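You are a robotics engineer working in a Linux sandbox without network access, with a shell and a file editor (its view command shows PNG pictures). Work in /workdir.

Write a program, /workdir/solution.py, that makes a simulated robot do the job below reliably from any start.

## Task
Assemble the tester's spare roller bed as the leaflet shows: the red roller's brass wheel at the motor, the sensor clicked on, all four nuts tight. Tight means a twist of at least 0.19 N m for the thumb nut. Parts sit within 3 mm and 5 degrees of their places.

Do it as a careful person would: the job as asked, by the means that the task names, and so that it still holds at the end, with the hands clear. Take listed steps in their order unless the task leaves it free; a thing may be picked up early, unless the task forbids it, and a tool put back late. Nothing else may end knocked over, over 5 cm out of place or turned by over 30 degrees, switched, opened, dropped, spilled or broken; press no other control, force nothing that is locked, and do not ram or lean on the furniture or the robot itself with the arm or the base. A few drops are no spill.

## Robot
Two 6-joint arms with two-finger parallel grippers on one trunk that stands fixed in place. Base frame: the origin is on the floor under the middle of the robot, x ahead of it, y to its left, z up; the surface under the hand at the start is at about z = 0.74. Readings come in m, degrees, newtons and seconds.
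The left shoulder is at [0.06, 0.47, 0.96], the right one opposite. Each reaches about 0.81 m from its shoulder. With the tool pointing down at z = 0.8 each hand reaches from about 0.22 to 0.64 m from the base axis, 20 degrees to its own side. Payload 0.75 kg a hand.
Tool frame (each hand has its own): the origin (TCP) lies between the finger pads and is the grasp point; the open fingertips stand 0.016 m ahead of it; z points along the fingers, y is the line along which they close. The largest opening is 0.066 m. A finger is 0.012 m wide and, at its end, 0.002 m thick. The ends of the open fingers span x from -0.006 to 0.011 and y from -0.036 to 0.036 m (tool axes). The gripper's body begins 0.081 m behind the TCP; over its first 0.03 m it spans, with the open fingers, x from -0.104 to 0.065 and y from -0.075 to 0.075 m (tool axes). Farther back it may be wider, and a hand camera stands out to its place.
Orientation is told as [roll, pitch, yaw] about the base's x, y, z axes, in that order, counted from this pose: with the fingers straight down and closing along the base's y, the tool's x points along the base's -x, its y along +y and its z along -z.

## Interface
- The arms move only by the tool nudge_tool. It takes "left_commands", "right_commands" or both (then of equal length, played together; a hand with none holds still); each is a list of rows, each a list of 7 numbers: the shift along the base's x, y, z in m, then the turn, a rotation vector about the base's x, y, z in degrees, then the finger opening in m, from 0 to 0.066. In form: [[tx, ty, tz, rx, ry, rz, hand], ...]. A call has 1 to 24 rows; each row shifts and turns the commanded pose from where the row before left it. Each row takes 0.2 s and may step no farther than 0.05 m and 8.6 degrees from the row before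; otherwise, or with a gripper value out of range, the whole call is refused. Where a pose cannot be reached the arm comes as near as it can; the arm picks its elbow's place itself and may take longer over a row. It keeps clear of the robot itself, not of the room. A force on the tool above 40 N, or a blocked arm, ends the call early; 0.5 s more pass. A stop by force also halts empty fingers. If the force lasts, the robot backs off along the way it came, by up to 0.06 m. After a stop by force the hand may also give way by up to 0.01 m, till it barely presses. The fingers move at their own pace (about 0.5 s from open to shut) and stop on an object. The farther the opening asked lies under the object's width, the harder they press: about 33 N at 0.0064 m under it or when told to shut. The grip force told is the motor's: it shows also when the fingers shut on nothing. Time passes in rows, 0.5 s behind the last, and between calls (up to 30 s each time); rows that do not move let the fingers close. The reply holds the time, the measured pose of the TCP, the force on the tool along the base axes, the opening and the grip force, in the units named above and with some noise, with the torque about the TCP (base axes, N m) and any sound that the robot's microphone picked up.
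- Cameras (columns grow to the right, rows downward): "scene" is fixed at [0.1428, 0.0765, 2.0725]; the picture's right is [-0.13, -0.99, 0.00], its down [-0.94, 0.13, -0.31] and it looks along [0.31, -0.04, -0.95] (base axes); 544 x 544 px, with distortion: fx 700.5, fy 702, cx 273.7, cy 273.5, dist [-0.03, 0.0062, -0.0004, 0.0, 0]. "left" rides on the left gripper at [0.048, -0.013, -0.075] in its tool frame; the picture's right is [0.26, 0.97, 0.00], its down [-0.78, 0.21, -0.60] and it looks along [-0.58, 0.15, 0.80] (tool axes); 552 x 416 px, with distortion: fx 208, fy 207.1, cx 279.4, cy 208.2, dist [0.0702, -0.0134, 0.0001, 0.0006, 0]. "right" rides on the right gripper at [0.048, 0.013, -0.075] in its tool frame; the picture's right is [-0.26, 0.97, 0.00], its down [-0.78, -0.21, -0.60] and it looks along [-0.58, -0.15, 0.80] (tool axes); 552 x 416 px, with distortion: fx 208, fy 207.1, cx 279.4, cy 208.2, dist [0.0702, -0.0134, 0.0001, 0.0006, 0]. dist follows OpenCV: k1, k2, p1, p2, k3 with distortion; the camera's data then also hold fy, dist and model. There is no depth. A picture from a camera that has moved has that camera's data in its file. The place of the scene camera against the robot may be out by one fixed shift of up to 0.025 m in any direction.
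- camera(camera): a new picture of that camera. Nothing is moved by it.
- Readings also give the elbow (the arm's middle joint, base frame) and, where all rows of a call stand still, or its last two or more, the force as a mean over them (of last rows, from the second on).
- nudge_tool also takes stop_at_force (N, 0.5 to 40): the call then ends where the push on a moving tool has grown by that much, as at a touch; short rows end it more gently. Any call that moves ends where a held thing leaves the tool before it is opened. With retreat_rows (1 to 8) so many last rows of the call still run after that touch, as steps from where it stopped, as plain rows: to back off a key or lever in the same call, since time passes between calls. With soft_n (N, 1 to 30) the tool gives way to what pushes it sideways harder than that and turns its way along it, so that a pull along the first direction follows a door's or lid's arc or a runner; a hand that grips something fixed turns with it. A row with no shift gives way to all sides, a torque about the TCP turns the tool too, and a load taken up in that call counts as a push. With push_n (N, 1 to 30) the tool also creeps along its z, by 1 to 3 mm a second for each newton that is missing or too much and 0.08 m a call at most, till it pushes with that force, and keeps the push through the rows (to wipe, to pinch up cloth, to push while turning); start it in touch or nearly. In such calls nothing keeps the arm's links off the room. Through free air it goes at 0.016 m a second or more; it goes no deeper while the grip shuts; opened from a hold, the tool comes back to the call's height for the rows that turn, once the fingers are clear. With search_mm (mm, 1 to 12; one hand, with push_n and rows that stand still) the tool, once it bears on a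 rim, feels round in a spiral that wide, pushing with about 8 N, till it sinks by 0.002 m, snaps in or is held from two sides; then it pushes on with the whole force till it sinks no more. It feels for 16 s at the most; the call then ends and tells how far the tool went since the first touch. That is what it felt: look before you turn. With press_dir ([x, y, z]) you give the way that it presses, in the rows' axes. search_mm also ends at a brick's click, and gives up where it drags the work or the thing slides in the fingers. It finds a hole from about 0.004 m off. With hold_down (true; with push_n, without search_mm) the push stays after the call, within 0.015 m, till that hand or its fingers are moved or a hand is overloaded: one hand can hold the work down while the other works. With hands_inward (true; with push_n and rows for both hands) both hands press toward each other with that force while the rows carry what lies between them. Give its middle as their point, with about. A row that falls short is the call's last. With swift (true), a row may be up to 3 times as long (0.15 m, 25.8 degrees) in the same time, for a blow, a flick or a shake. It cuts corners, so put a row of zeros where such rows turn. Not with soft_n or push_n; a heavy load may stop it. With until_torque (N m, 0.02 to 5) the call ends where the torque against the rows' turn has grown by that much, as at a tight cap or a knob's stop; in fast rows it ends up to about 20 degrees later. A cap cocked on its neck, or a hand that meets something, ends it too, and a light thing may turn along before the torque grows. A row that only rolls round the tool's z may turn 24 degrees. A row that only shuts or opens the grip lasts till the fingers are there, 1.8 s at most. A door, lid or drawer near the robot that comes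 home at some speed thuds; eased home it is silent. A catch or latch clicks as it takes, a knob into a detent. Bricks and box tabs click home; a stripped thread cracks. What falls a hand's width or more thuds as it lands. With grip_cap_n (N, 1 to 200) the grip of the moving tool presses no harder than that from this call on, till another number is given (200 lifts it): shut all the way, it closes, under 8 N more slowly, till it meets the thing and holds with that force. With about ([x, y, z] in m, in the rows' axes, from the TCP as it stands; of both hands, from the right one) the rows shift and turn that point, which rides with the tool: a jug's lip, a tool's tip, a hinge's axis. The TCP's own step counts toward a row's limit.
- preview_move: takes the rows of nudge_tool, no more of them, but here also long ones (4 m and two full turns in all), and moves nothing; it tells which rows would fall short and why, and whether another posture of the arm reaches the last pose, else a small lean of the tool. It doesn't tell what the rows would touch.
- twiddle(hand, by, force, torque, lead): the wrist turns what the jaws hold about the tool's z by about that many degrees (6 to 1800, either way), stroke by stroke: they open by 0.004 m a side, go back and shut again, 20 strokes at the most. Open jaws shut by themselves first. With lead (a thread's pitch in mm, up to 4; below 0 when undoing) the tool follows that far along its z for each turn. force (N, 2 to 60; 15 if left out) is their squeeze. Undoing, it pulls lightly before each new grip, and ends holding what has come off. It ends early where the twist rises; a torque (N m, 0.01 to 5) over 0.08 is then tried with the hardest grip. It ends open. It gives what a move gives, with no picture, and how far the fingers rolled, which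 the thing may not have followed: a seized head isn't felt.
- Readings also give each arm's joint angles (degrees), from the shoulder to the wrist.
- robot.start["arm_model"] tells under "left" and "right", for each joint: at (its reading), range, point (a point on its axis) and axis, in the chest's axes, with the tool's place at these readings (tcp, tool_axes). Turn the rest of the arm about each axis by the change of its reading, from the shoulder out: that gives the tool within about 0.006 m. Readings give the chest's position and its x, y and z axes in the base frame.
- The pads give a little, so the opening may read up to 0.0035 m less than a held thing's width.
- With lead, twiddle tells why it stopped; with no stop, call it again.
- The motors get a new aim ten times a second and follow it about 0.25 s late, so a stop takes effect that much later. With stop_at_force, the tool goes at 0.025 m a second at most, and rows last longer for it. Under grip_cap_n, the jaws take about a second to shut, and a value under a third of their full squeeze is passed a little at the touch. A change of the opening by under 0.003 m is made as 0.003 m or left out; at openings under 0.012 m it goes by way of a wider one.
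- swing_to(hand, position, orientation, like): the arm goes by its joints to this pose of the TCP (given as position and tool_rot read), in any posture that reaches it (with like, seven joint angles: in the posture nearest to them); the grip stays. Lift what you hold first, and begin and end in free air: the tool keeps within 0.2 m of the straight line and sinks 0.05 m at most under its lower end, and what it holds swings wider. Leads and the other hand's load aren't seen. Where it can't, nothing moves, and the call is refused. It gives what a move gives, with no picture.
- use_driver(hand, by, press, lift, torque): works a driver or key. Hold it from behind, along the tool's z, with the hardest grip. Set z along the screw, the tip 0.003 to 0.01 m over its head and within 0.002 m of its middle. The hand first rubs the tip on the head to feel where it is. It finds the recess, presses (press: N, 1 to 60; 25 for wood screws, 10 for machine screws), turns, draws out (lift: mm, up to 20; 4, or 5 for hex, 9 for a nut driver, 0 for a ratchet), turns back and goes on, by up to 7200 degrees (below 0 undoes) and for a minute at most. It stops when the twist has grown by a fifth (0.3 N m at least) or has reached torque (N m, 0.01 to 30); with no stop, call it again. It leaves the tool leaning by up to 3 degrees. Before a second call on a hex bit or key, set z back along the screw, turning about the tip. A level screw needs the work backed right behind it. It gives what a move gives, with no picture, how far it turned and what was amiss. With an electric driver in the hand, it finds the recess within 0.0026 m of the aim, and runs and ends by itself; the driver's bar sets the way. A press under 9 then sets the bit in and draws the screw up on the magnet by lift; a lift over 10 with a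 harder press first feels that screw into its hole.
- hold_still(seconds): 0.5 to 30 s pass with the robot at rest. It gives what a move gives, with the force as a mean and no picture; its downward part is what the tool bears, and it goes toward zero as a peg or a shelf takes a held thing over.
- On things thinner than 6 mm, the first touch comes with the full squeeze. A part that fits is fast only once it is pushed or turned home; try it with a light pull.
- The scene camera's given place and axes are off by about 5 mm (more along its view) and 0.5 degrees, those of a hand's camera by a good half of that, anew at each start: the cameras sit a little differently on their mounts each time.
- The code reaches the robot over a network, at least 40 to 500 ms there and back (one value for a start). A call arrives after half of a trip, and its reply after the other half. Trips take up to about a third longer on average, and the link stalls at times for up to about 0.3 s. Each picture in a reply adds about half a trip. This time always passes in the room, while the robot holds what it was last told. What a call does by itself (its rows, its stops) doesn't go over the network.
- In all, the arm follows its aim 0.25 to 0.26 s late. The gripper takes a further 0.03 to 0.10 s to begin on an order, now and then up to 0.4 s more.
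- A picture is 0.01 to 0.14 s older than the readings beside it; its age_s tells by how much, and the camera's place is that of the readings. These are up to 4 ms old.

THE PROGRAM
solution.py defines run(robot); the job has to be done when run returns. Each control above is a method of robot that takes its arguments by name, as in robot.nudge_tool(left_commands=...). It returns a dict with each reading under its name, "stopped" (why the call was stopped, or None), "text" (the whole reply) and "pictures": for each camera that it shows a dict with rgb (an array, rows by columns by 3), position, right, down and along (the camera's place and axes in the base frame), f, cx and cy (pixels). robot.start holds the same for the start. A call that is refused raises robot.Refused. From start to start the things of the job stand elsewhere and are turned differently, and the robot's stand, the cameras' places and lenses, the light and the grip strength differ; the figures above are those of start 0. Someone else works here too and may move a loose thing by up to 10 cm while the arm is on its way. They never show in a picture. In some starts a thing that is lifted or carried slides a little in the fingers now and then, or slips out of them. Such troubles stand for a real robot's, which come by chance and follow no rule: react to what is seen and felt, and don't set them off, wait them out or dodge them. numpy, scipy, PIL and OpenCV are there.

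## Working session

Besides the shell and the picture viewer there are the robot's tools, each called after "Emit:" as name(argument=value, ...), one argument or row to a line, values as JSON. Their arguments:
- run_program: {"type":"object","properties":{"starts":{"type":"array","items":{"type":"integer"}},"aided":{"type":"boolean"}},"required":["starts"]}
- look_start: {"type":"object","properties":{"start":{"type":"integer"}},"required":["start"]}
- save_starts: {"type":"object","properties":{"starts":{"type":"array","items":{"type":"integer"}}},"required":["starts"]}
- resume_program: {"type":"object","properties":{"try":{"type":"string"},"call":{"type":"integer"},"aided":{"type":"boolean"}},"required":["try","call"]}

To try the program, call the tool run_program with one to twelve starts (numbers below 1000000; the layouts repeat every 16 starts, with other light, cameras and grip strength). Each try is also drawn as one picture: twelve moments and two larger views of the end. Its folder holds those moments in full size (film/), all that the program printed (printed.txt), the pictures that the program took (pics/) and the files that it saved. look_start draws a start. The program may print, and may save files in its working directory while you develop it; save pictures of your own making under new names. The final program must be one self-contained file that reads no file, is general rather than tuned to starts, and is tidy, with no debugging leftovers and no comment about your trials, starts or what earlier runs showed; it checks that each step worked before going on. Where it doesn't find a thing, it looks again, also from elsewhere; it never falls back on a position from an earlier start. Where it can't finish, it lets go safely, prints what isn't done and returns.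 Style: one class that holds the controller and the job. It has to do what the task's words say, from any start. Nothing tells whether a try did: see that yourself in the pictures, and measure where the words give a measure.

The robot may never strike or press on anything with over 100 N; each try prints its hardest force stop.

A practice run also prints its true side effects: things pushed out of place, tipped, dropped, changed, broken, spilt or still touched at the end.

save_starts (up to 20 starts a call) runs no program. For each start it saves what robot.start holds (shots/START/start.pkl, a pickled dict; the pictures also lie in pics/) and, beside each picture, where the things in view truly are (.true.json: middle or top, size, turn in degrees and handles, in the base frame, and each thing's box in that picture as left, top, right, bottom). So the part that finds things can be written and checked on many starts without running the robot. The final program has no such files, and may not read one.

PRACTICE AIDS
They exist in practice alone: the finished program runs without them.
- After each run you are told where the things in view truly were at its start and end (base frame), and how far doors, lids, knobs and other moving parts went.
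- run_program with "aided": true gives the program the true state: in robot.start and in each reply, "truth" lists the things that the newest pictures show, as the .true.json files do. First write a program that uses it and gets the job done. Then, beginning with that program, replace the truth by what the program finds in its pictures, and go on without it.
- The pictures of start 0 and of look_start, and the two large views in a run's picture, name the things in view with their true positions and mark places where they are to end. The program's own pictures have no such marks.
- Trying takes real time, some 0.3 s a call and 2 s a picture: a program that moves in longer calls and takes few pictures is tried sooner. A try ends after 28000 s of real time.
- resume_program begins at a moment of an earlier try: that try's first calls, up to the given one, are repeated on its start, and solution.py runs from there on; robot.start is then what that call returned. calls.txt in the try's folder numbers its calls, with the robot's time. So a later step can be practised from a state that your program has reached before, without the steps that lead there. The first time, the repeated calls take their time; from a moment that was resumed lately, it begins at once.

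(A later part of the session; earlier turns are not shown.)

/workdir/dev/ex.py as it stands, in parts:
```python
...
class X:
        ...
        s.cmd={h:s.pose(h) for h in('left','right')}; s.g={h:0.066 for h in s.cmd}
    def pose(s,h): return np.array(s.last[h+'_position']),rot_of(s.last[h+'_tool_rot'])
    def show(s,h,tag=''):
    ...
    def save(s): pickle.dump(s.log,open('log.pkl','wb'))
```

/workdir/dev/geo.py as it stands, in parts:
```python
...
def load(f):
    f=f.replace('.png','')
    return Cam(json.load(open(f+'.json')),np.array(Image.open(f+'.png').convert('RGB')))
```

View /workdir/pics/a.png

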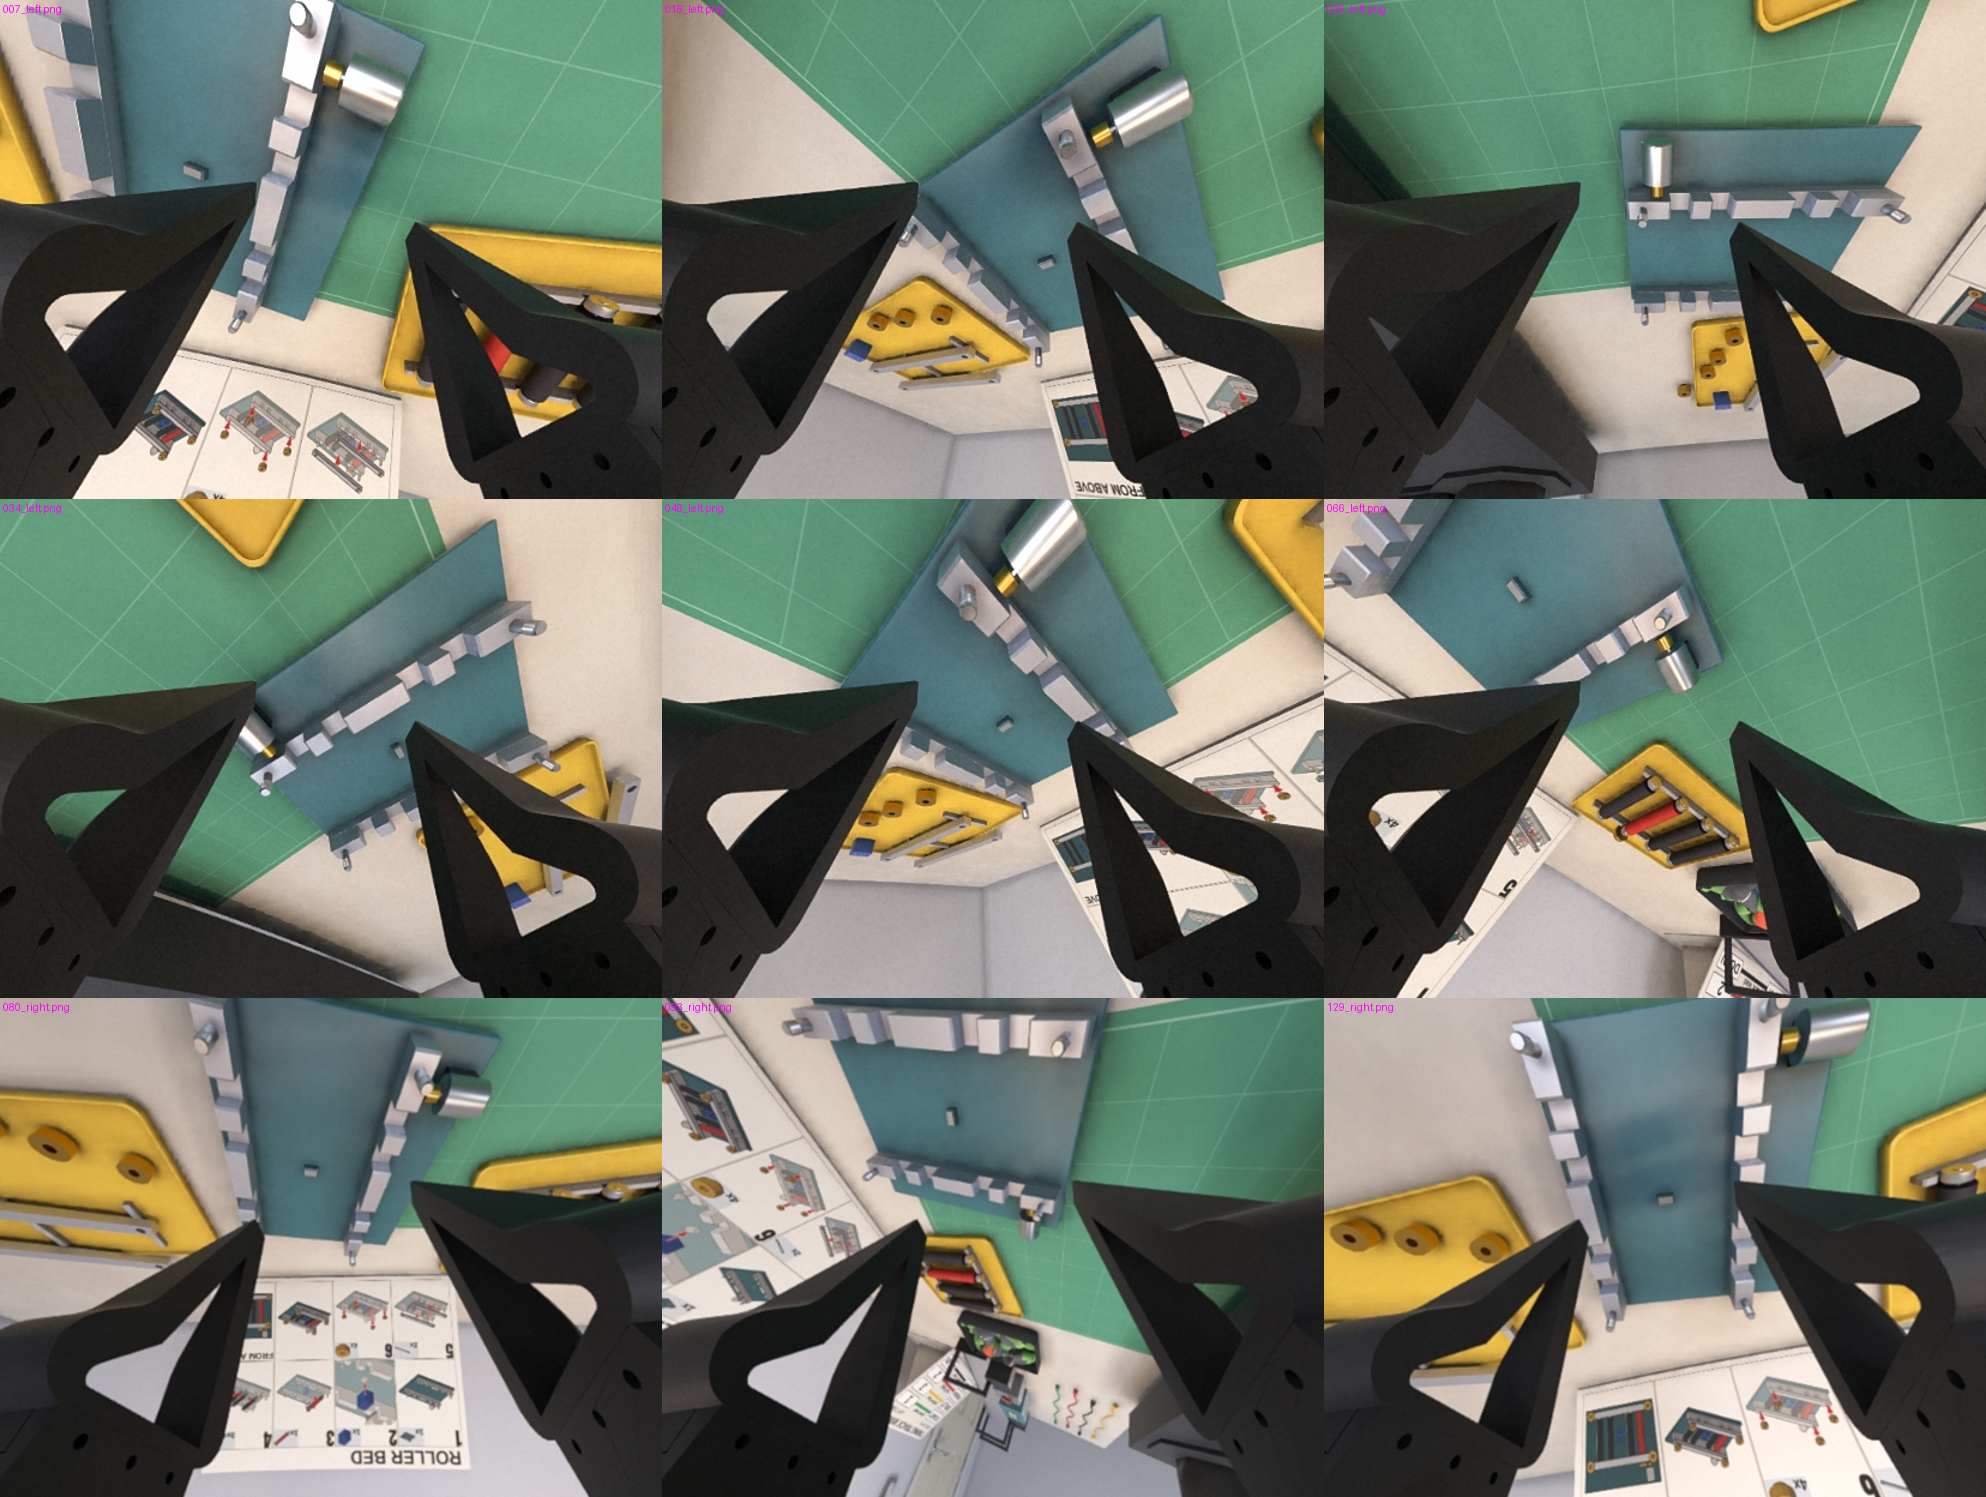

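```bash
cd /workdir; cat > dev/vis.py <<'EOF'
import numpy as np, cv2
from types import SimpleNamespace as NS
from scipy.spatial.transform import Rotation
from scipy.spatial import ConvexHull

def pose(p=(0,0,0), R=None):
    T=np.eye(4); T[:3,3]=p
    if R is not None: T[:3,:3]=R
    return T
def turn(v): return Rotation.from_rotvec(np.asarray(v,float)).as_matrix()
def yawed(a): return turn([0,0,a])
def inv(T): return pose(-T[:3,:3].T@T[:3,3],T[:3,:3].T)
def move(T,P): return np.asarray(P,float)@T[:3,:3].T+T[:3,3]
def twist(x): return pose(x[:3],turn(x[3:]))
def untwist(T): return np.r_[T[:3,3],Rotation.from_matrix(T[:3,:3]).as_rotvec()]
def skew(v): return np.array([[0,-v[2],v[1]],[v[2],0,-v[0]],[-v[1],v[0],0]])
def adjoint(T):
    A=np.zeros((6,6)); A[:3,:3]=A[3:,3:]=T[:3,:3]; A[:3,3:]=skew(T[:3,3])@T[:3,:3]; return A
def spread(mm,deg,T=None):
    C=np.diag(np.r_[np.broadcast_to(mm,3)*1e-3,np.radians(np.broadcast_to(deg,3))]**2)
    if T is None: return C
    A=adjoint(T); return A@C@A.T

def make_view(d):
    R=np.array([d['right'],d['down'],d['along']],float).T
    u,_,vt=np.linalg.svd(R)
    rgb=np.asarray(d['rgb'])
    img=cv2.GaussianBlur(np.sqrt(rgb.astype(np.float32)/255+0.02),(0,0),0.6)
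    return NS(T=pose(d['position'],u@vt),rgb=rgb,img=img,f=np.array([d['f'],d.get('fy',d['f'])]),c=np.array([d['cx'],d['cy']]),
              D=np.array(d.get('dist',[0]*5),float),free=np.ones(rgb.shape[:2],bool))
def project(v,P):
    z=np.maximum(P[...,2],1e-3); x=P[...,0]/z; y=P[...,1]/z; r=np.minimum(x*x+y*y,3.3); k1,k2,p1,p2,k3=v.D
    g=1+r*(k1+r*(k2+r*k3))
    return np.stack([x*g+2*p1*x*y+p2*(r+2*x*x),y*g+p1*(r+2*y*y)+2*p2*x*y],-1)*v.f+v.c
def rays(v,uv):
    K=np.array([[v.f[0],0,v.c[0]],[0,v.f[1],v.c[1]],[0,0,1]])
    n=cv2.undistortPointsIter(np.asarray(uv,float).reshape(-1,1,2),K,v.D,None,None,(3,30,1e-9))[:,0]
    return np.c_[n,np.ones(len(n))]
def sample(img,uv):
    uv=np.asarray(uv,np.float32)
    return cv2.remap(img,uv[...,0],uv[...,1],cv2.INTER_LINEAR,borderMode=cv2.BORDER_REPLICATE)
def is_free(v,uv):
    h,w=v.free.shape; i=np.rint(uv).astype(int)
    ok=(i[...,0]>2)&(i[...,0]<w-3)&(i[...,1]>2)&(i[...,1]<h-3)
    return ok&v.free[np.clip(i[...,1],0,h-1),np.clip(i[...,0],0,w-1)]

def new_model(step): return NS(step=step,P=[],T=[],solids=[],rods=[])
def add_line(m,a,b,n=None):
    a=np.array(a,float);b=np.array(b,float);L=np.linalg.norm(b-a); n=n or max(1,int(round(L/m.step)))
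    m.P+=list(a+np.outer((np.arange(n)+.5)/n,b-a)); m.T+=[(b-a)/L]*n
def add_solid(m,pts):
    eq=ConvexHull(np.array(pts,float)).equations
    m.solids.append(np.unique(np.round(eq,7),axis=0))
def add_prism(m,outline,shift,solid=True,bottom=True):
    A=np.array(outline,float);B=A+shift
    for i in range(len(A)):
        if bottom: add_line(m,A[i-1],A[i])
        add_line(m,B[i-1],B[i]);add_line(m,A[i],B[i])
    if solid: add_solid(m,np.r_[A,B])
def add_box(m,lo,hi,**k):
    add_prism(m,[(lo[0],lo[1],lo[2]),(hi[0],lo[1],lo[2]),(hi[0],hi[1],lo[2]),(lo[0],hi[1],lo[2])],(0,0,hi[2]-lo[2]),**k)
def ring(c,axis,r,n):
    a=np.cross(axis,(1,0,0) if abs(axis[0])<.9 else (0,1,0)); a/=np.linalg.norm(a); b=np.cross(axis,a); t=2*np.pi*(np.arange(n)+.5)/n
    return np.array(c)+r*(np.outer(np.cos(t),a)+np.outer(np.sin(t),b)),np.outer(-np.sin(t),a)+np.outer(np.cos(t),b)
def add_circle(m,c,axis,r,n=None):
    P,T=ring(c,np.array(axis,float),r,n or max(12,int(2*np.pi*r/m.step))); m.P+=list(P);m.T+=list(T)
def add_rod(m,a,b,r,ends=(True,True),n=None):
    a=np.array(a,float);b=np.array(b,float);L=np.linalg.norm(b-a);ax=(b-a)/L
    for c,e in zip((a,b),ends):
        if e: add_circle(m,c,ax,r,n)
    k=max(2,int(L/m.step)); m.rods.append((a+np.outer((np.arange(k)+.5)/k,b-a),ax,r))
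    add_solid(m,np.r_[ring(a,ax,r,12)[0],ring(b,ax,r,12)[0]])
def finish(m):
    m.P=np.array(m.P);m.T=np.array(m.T)
    F=max(len(s) for s in m.solids)
    m.planes=np.array([np.r_[s,np.repeat(s[:1],F-len(s),0)] for s in m.solids]); return m
def hidden(planes,eye,P):
    n=planes[...,:3].reshape(-1,3).astype(np.float32); d=(planes[...,3].ravel()+1e-4).astype(np.float32)
    a=(n@eye+d).astype(np.float32); b=P.astype(np.float32)@n.T+d
    with np.errstate(divide='ignore',invalid='ignore'):
        t=a/(a-b)
    sh=(len(P),)+planes.shape[:2]
    enter=np.where(a>0,np.where(b>0,2,t),0).reshape(sh).max(2)
    leave=np.where((a<=0)&(b>0),t,1).reshape(sh).min(2)
    return (enter<leave).any(1)
def visible_edges(m,T,others=()):
    eye=inv(T)[:3,3]; P=[m.P];D=[m.T]
    for C,ax,r in m.rods:
        w=eye-C[0]; w=w-ax*(w@ax); d=np.linalg.norm(w)
        if d>r*1.2:
            w/=d; s=np.cross(ax,w)*np.sqrt(1-(r/d)**2)
            P+=[C+r*(w*r/d+s),C+r*(w*r/d-s)]; D+=[np.tile(ax,(2*len(C),1))]
    P=np.concatenate(P);D=np.concatenate(D)
    ok=~hidden(m.planes,eye,P)
    for o,To in others:
        M=inv(To); ok&=~hidden(o.planes,M[:3,3],move(M@T,P))
    return P[ok],D[ok]
def in_picture(v,T,P,D):
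    Pc=move(T,P); uv=project(v,Pc)
    t=project(v,Pc+1e-4*D@T[:3,:3].T)-uv; L=np.linalg.norm(t,axis=1)
    ok=is_free(v,uv)&(Pc[:,2]>0.015)&(L>0.2e-4*v.f[0]/np.maximum(Pc[:,2],1e-3))
    n=np.c_[-t[:,1],t[:,0]]/np.maximum(L,1e-12)[:,None]
    return ok,uv,n
def jacobian(v,T,P,n):
    Pc=move(T,P); uv=project(v,Pc)
    g=np.stack([((project(v,Pc+1e-5*T[:3,k])-uv)*n).sum(1)*1e5 for k in range(3)],1)
    return np.c_[g,np.cross(P,g)]
def edge_profiles(v,uv,n,reach):
    s=np.arange(-reach-1,reach+1.01,0.5); t=np.c_[n[:,1],-n[:,0]]
    pts=uv[:,None]+n[:,None]*s[None,:,None]
    I=sum(sample(v.img,pts+k*t[:,None]) for k in(-1,0,1))/3
    return s[1:-1],np.linalg.norm(I[:,2:]-I[:,:-2],axis=2)
def match_edges(v,uv,n,sigma):
    s,g=edge_profiles(v,uv,n,int(np.ceil(2.5*sigma))+1)
    a,b,c=g[:,:-2],g[:,1:-1],g[:,2:]
    peak=(b>=a)&(b>c)
    off=s[1:-1]+0.25*(a-c)/np.minimum(a-2*b+c,-1e-9)
    w=np.where(peak,b*b/(b*b+0.025**2)*np.exp(-0.5*(off/sigma)**2),0)
    k=w.argmax(1); i=np.arange(len(k))
    return off[i,k],w[i,k]
def refine(v,m,T,T0,C,sigmas,others=()):
    W=np.linalg.inv(C); seen=None
    for sg in sigmas:
        if seen is None or sg>=1: seen=visible_edges(m,T,others)
        P,D=seen
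        ok,uv,n=in_picture(v,T,P,D)
        if ok.sum()<10: return NS(T=T,score=0,count=0,C=C,total=0)
        P,uv,n=P[ok],uv[ok],n[ok]
        r,w=match_edges(v,uv,n,sg); J=jacobian(v,T,P,n)
        H=J.T@(J*w[:,None])/(2*sg)**2+W
        T=T@twist(np.linalg.solve(H,J.T@(w*r)/(2*sg)**2-W@untwist(inv(T0)@T)))
    return NS(T=T,score=w.mean(),count=len(w),C=np.linalg.inv(H),total=w.sum(),r=r,w=w,P=P,n=n,uv=uv)
def edge_maps(v,blur):
    gx=cv2.Sobel(v.img,cv2.CV_32F,1,0,scale=1/8);gy=cv2.Sobel(v.img,cv2.CV_32F,0,1,scale=1/8)
    xx,yy,xy=(gx*gx).sum(2),(gy*gy).sum(2),(gx*gy).sum(2)
    mag=xx+yy; ang=0.5*np.arctan2(2*xy,xx-yy); s=mag/(mag+0.025**2)*v.free
    out=[]
    for k in range(8):
        e=(s*np.exp(4*(np.cos(2*(ang-k*np.pi/8))-1))).astype(np.float32)
        e=cv2.GaussianBlur(cv2.dilate(e,np.ones((2*int(blur/2)+1,)*2,np.uint8)),(0,0),blur/2)
        out.append(e-0.7*cv2.GaussianBlur(e,(0,0),3*blur))
    return np.array(out)
def search(v,m,T0,C,others=(),tries=4000,keep=6,blur=4,rng=np.random.default_rng(0)):
    E=edge_maps(v,blur); h,w=v.free.shape
    P,D=visible_edges(m,T0,others); ok,uv,n=in_picture(v,T0,P,D)
    if ok.sum()<10: return NS(T=T0,score=0,count=0,C=C,total=0)
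    pick=rng.permutation(np.flatnonzero(ok))[:250]
    P=P[pick]; ch=np.rint(np.arctan2(n[pick,1],n[pick,0])*8/np.pi).astype(int)%8
    L=np.linalg.cholesky(C)
    def rate(Z):
        X=Z@L.T; Q=np.einsum('kij,nj->kni',Rotation.from_rotvec(X[:,3:]).as_matrix(),P)+X[:,None,:3]
        i=np.rint(project(v,move(T0,Q))).astype(int)
        return E[ch,np.clip(i[...,1],0,h-1),np.clip(i[...,0],0,w-1)].mean(1)-0.002*(Z*Z).sum(1)
    Z=rng.normal(size=(tries,6))*1.2
    for sd,top in((0.3,60),(0.12,30)):
        Z=Z[np.argsort(-rate(Z))[:top]]
        K=Z[:,None]+rng.normal(size=(top,40,6))*sd; K[:,0]=Z
        Z=K[np.arange(top),rate(K.reshape(-1,6)).reshape(top,40).argmax(1)]
    Z=Z[np.argsort(-rate(Z))]; fits=[];done=[]
    for z in Z:
        T=T0@twist(L@z); at=project(v,move(T,P))
        if any(np.linalg.norm(at-a,axis=1).mean()<3 for a in done): continue
        done.append(at); fits.append(refine(v,m,T,T0,C,(3,2,1.5,1,0.7,0.7),others))
        if len(fits)==keep: break
    return max(fits,key=lambda f:f.total)
def overlay(v,items,scale=2):
    im=cv2.resize(v.rgb,None,fx=scale,fy=scale,interpolation=cv2.INTER_CUBIC)
    for m,T,col in items:
        P,D=visible_edges(m,T); ok,uv,n=in_picture(v,T,P,D)
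        for p in uv[ok]: cv2.circle(im,tuple(np.rint(((p+.5)*scale-.5)*16).astype(int)),10,col,-1,cv2.LINE_AA,4)
    return im
EOF
cat > dev/fm.py <<'EOF'
from vis import *
PAR=dict(y0=-77,y1=116,pz=8,ry=60,rw=8,rx=110,rz=35,n1=35,n2=70,nw=8.5,nz=19,ch=2,cw=2,sx=100,sr=4,sz=60,gx=3,gy=6,gz=14,mx=-88,mz=35,mr=12,m0=85,m1=115,br=5,b0=72,b1=80)
def frame_model(par=PAR,step=0.003):
    p=NS(**{k:v*1e-3 for k,v in par.items()}); m=new_model(step)
    add_box(m,(-.115,p.y0,0),(.115,p.y1,p.pz))
    for y in(-p.ry,p.ry):
        prof=[(p.rx,p.pz),(-p.rx,p.pz),(-p.rx,p.rz)]; left=[(-p.rx,p.pz),(-p.rx,p.rz)]
        blocks=[]
        for x in(-p.n2,-p.n1,p.n1,p.n2):
            a=[(x-p.nw-p.cw,p.rz),(x-p.nw,p.rz-p.ch),(x-p.nw,p.nz)]; b=[(x+p.nw,p.nz),(x+p.nw,p.rz-p.ch),(x+p.nw+p.cw,p.rz)]
            prof+=a+b; blocks.append(left+a); left=b
        prof.append((p.rx,p.rz)); blocks.append(left+[(p.rx,p.rz),(p.rx,p.pz)]); blocks.append([(-p.rx,p.pz),(p.rx,p.pz),(p.rx,p.nz),(-p.rx,p.nz)])
        add_prism(m,[(x,y-p.rw,z) for x,z in prof],(0,2*p.rw,0),solid=False)
        for b in blocks: add_solid(m,[(x,y+s*p.rw,z) for x,z in b for s in(-1,1)])
        for x in(-p.sx,p.sx): add_rod(m,(x,y,p.rz),(x,y,p.sz),p.sr)
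    add_box(m,(-p.gx,-p.gy,p.pz),(p.gx,p.gy,p.gz))
    add_rod(m,(p.mx,p.m0,p.mz),(p.mx,p.m1,p.mz),p.mr)
    add_rod(m,(p.mx,p.b0,p.mz),(p.mx,p.b1,p.mz),p.br)
    return finish(m)
def frame_truth(truth):
    f=[o for o in truth if 'frame' in o['name']][0]; R=yawed(np.radians(f['yaw']))
    return pose(np.r_[f['centre'][:2],0.74]-R@[0,0.0195,0],R)
def dark_mask(v):
    g=cv2.GaussianBlur(v.rgb,(0,0),1.5).max(2)<62
    n,l=cv2.connectedComponents(g.astype(np.uint8)); keep=np.unique(np.r_[l[-1],l[200:,0],l[200:,-1]]); keep=keep[keep>0]
    v.free=cv2.dilate(np.isin(l,keep).astype(np.uint8),np.ones((9,9),np.uint8))==0
EOF
cat > dev/t1.py <<'EOF'
import sys,pickle,time; sys.path.insert(0,'/workdir/dev')
from fm import *
from PIL import Image
np.set_printoptions(precision=2,suppress=True,linewidth=200)
m=frame_model(); log=pickle.load(open('runs/005_start14/log.pkl','rb')); F=frame_truth(log[0][1]['truth']); ims=[]
for i in (1,5,9,13,19,27,32,38,54):
    c,r,l=log[i]; v=make_view(r['pictures'][c]); dark_mask(v)
    T0=inv(v.T)@F; tool=inv(F)@pose(l[c+'_position'])
    t=time.time(); f=search(v,m,T0,spread(6,3,tool))
    e=untwist(inv(tool)@inv(f.T)@T0@tool)
    print(i,c,round(f.score,2),f.count,e[:3]*1e3,np.degrees(e[3:]),round(time.time()-t,2))
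    ims.append(cv2.resize(overlay(v,[(m,T0,(255,255,0)),(m,f.T,(255,0,0))]),None,fx=.6,fy=.6,interpolation=cv2.INTER_AREA))
Image.fromarray(np.vstack([np.hstack(ims[k:k+3]) for k in(0,3,6)])).save('pics/a.png')
EOF
python3 dev/t1.py
```

```text
1 left 0.49 835 [-6.71 -7.27 -1.8 ] [ 5.46 -3.88 -1.73] 1.3
5 left 0.41 946 [ -6.16  -4.31 -10.15] [ 1.71 -5.05 -0.7 ] 1.09
9 left 0.5 1052 [-1.1  -4.64 -0.87] [ 3.81 -4.4  -1.84] 0.81
13 left 0.49 1050 [ 1.98 -6.66  5.95] [ 4.88 -4.3  -2.06] 0.9
19 left 0.43 936 [-6.71 -7.49 -5.16] [ 2.2  -4.94 -1.7 ] 0.88
27 left 0.43 737 [ -5.76 -11.62  -6.16] [ 0.93 -5.09 -1.46] 1.04
32 right 0.44 1132 [-13.67   2.47  -3.47] [ 2.93 -0.4   3.28] 0.9
38 right 0.45 1298 [-11.42   1.71  -0.75] [ 1.13 -0.71  2.6 ] 0.93
54 right 0.39 1109 [-11.26   6.54   1.5 ] [ 3.57 -2.06  3.67] 1.2
```

View /workdir/pics/a.png

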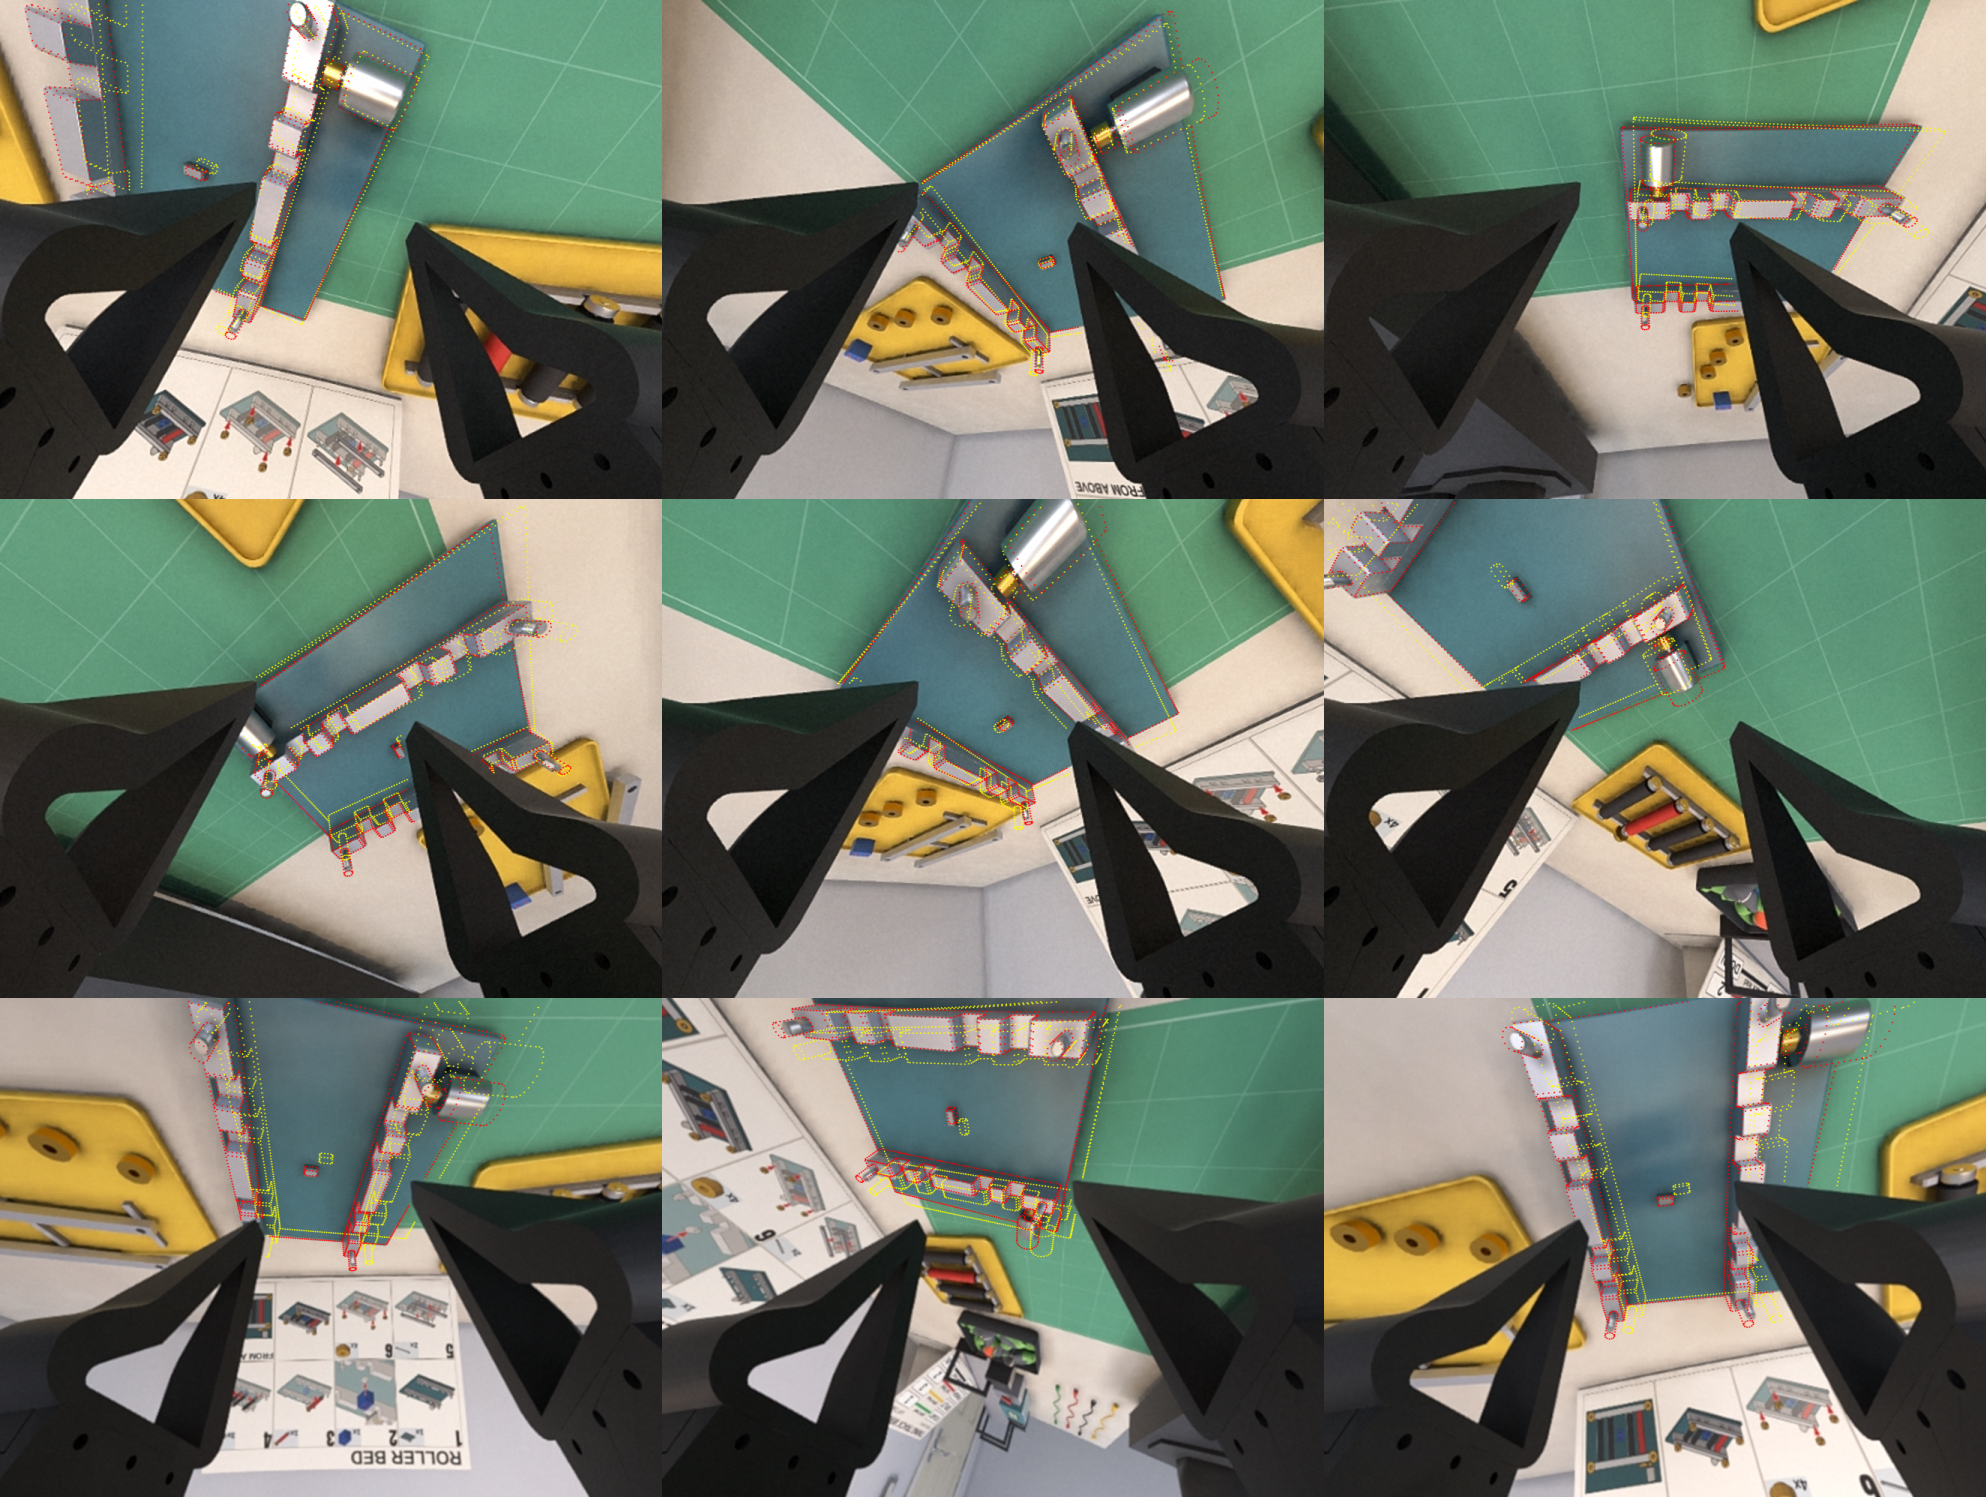

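```bash
cd /workdir; cat > dev/ba.py <<'EOF'
import vis
from vis import *
_orig=vis.add_line
def frozen(build,par,counts=None):
    """build with the same sampling as a reference model"""
    rec=[]; it=iter(counts) if counts else None
    def al(m,a,b,n=None):
        k=len(m.P); _orig(m,a,b,next(it) if it else n); rec.append(len(m.P)-k)
    oc=vis.add_circle
    def ac(m,c,axis,r,n=None):
        k=len(m.P); oc(m,c,axis,r,next(it) if it else n); rec.append(len(m.P)-k)
    vis.add_line=al; vis.add_circle=ac; g=build.__globals__; sv={k:g.get(k) for k in('add_line','add_circle')}; g['add_line']=al; g['add_circle']=ac
    m=build(par); vis.add_line=_orig; vis.add_circle=oc; g.update({k:v for k,v in sv.items() if v})
    m.rods=[(C[0]-(C[1]-C[0])/2+np.outer((np.arange(8)+.5)/8,(C[-1]-C[0])*len(C)/(len(C)-1)),ax,r) for C,ax,r in m.rods]
    return m,rec
def all_edges(m,T):
    eye=inv(T)[:3,3]; P=[m.P];D=[m.T]
    for C,ax,r in m.rods:
        w=eye-C[0]; w=w-ax*(w@ax); d=max(np.linalg.norm(w),r*1.01)
        w/=d; s=np.cross(ax,w)*np.sqrt(1-(r/d)**2)
        P+=[C+r*(w*r/d+s),C+r*(w*r/d-s)]; D+=[np.tile(ax,(2*len(C),1))]
    return np.concatenate(P),np.concatenate(D)
def adjust(build,par,free,views,Ts,sigmas,priors=None):
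    par=dict(par)
    for sg in sigmas:
        m,cnt=frozen(build,par); ms=[frozen(build,{**par,k:par[k]+0.01},cnt)[0] for k in free]
        S=np.eye(len(free))*0.05; b=np.zeros(len(free)); keep=[]; sc=[]
        for i,(v,T) in enumerate(zip(views,Ts)):
            P,D=all_edges(m,T); ok,uv,n=in_picture(v,T,P,D); ok&=~hidden(m.planes,inv(T)[:3,3],P)
            if ok.sum()<15: keep.append(None); continue
            r,w=match_edges(v,uv[ok],n[ok],sg); J=jacobian(v,T,P[ok],n[ok]); sc.append(w.mean())
            G=np.stack([((all_edges(mk,T)[0]-P)[ok]*J[:,:3]).sum(1)/0.01 for mk in ms],1)
            H=J.T@(J*w[:,None])+np.eye(6)*1e2; g=J.T@(w*r)
            if priors: W=np.linalg.inv(priors[i][1]); H+=W; g-=W@untwist(inv(priors[i][0])@T)
            B=J.T@(G*w[:,None]); Hi=np.linalg.inv(H)
            S+=G.T@(G*w[:,None])-B.T@Hi@B; b+=G.T@(w*r)-B.T@Hi@g; keep.append((Hi,g,B))
        d=np.linalg.solve(S,b)
        for i,k in enumerate(keep):
            if k: Ts[i]=Ts[i]@twist(k[0]@(k[1]-k[2]@d))
        for k,x in zip(free,d): par[k]+=x
        print(sg,round(np.mean(sc),3),' '.join('%s=%.2f'%(k,par[k]) for k in free))
    return par
EOF
cat > dev/t2.py <<'EOF'
import sys,pickle,time; sys.path.insert(0,'/workdir/dev')
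from fm import *
from ba import *
m=frame_model(); V=[];Ts=[];meta=[]
for st in (2,5,14):
    log=pickle.load(open(f'runs/005_start{st}/log.pkl','rb')); F=frame_truth(log[0][1]['truth'])
    for i in range(1,len(log),2):
        c,r,l=log[i]; v=make_view(r['pictures'][c]); dark_mask(v)
        T0=inv(v.T)@F; tool=inv(F)@pose(l[c+'_position'])
        f=search(v,m,T0,spread(7,3,tool),tries=3000,keep=3)
        if f.score>0.36: V.append(v);Ts.append(f.T);meta.append((st,i))
print(len(V))
par=dict(PAR); par.update(sz=55,mz=28,m1=113)
par=adjust(frame_model,par,list(PAR),V,Ts,(4,4,3,3,2,2,2,1.5,1.5,1,1,1,.7,.7,.7,.7))
pickle.dump((par,Ts,meta),open('dev/fpar.pkl','wb'))
EOF
python3 dev/t2.py | sed -n '1p;3p;8p;13p;17p'
```

```text
90
4 0.848 y0=-77.56 y1=115.37 pz=1.79 ry=61.07 rw=8.00 rx=110.03 rz=29.16 n1=33.48 n2=67.75 nw=8.78 nz=12.75 ch=1.54 cw=0.70 sx=98.90 sr=3.52 sz=48.89 gx=3.01 gy=6.37 gz=9.38 mx=-87.24 mz=21.44 mr=11.66 m0=83.63 m1=112.14 br=4.66 b0=72.06 b1=80.80
2 0.822 y0=-77.81 y1=115.10 pz=0.28 ry=61.45 rw=8.04 rx=110.27 rz=27.63 n1=33.23 n2=67.45 nw=8.74 nz=11.26 ch=1.52 cw=0.82 sx=98.73 sr=3.59 sz=47.29 gx=3.29 gy=6.50 gz=8.56 mx=-86.99 mz=19.85 mr=11.83 m0=83.54 m1=111.90 br=5.12 b0=72.26 b1=80.91
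1 0.75 y0=-77.84 y1=114.99 pz=0.20 ry=61.48 rw=8.07 rx=110.44 rz=27.45 n1=33.29 n2=67.59 nw=8.66 nz=10.95 ch=1.80 cw=1.12 sx=98.85 sr=3.74 sz=46.70 gx=3.41 gy=6.65 gz=8.16 mx=-87.02 mz=19.48 mr=11.88 m0=83.58 m1=111.88 br=5.30 b0=72.39 b1=80.88
0.7 0.702 y0=-77.87 y1=114.92 pz=0.12 ry=61.48 rw=8.08 rx=110.50 rz=27.39 n1=33.30 n2=67.62 nw=8.63 nz=10.88 ch=1.82 cw=1.22 sx=98.89 sr=3.79 sz=46.52 gx=3.36 gy=6.84 gz=8.03 mx=-87.02 mz=19.38 mr=11.90 m0=83.58 m1=111.84 br=5.35 b0=72.42 b1=80.87
```

```bash
cd /workdir; cat > dev/t3.py <<'EOF'
import sys,pickle,time; sys.path.insert(0,'/workdir/dev')
from fm import *
from PIL import Image
par,Ts,meta=pickle.load(open('dev/fpar.pkl','rb')); m=frame_model(par)
logs={st:pickle.load(open(f'runs/005_start{st}/log.pkl','rb')) for st in (2,5,14)}
# closest views of studs, peg, plate edge
out=[]
for name,pts in (('stud',[(x,y,.038) for x in(-.099,.099) for y in(-.0615,.0615)]),('peg',[(0,0,.004)]),('corner',[(x,y,0) for x in(-.115,.115) for y in(-.078,.115)]),('notch',[(x,y,.02) for x in(-.05,.05) for y in(-.0615,.0615)])):
    c=[]
    for k,((st,i),T) in enumerate(zip(meta,Ts)):
        h,r,l=logs[st][i]; v=make_view(r['pictures'][h]); dark_mask(v); eye=inv(T)[:3,3]
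        for p in pts:
            q=move(T,p); uv=project(v,q); d=eye-p
            side=np.hypot(d[0],d[1])/np.linalg.norm(d)
            if name=='corner' and abs(eye[0])<0.13 and -0.09<eye[1]<0.13: continue
            if is_free(v,uv) and 40<uv[0]<512 and 40<uv[1]<376: c.append((q[2]/(side+.1),k,uv))
    c.sort(key=lambda a:a[0]); row=[]
    for _,k,uv in c[:5]:
        st,i=meta[k]; h,r,l=logs[st][i]; v=make_view(r['pictures'][h]); im=overlay(v,[(m,Ts[k],(255,0,0))],5); u,w=(uv*5).astype(int); row.append(im[w-190:w+190,u-190:u+190])
    out.append(np.hstack(row))
Image.fromarray(np.vstack(out)).save('pics/a.png')
EOF
python3 dev/t3.py
```

```text
(no output)
```

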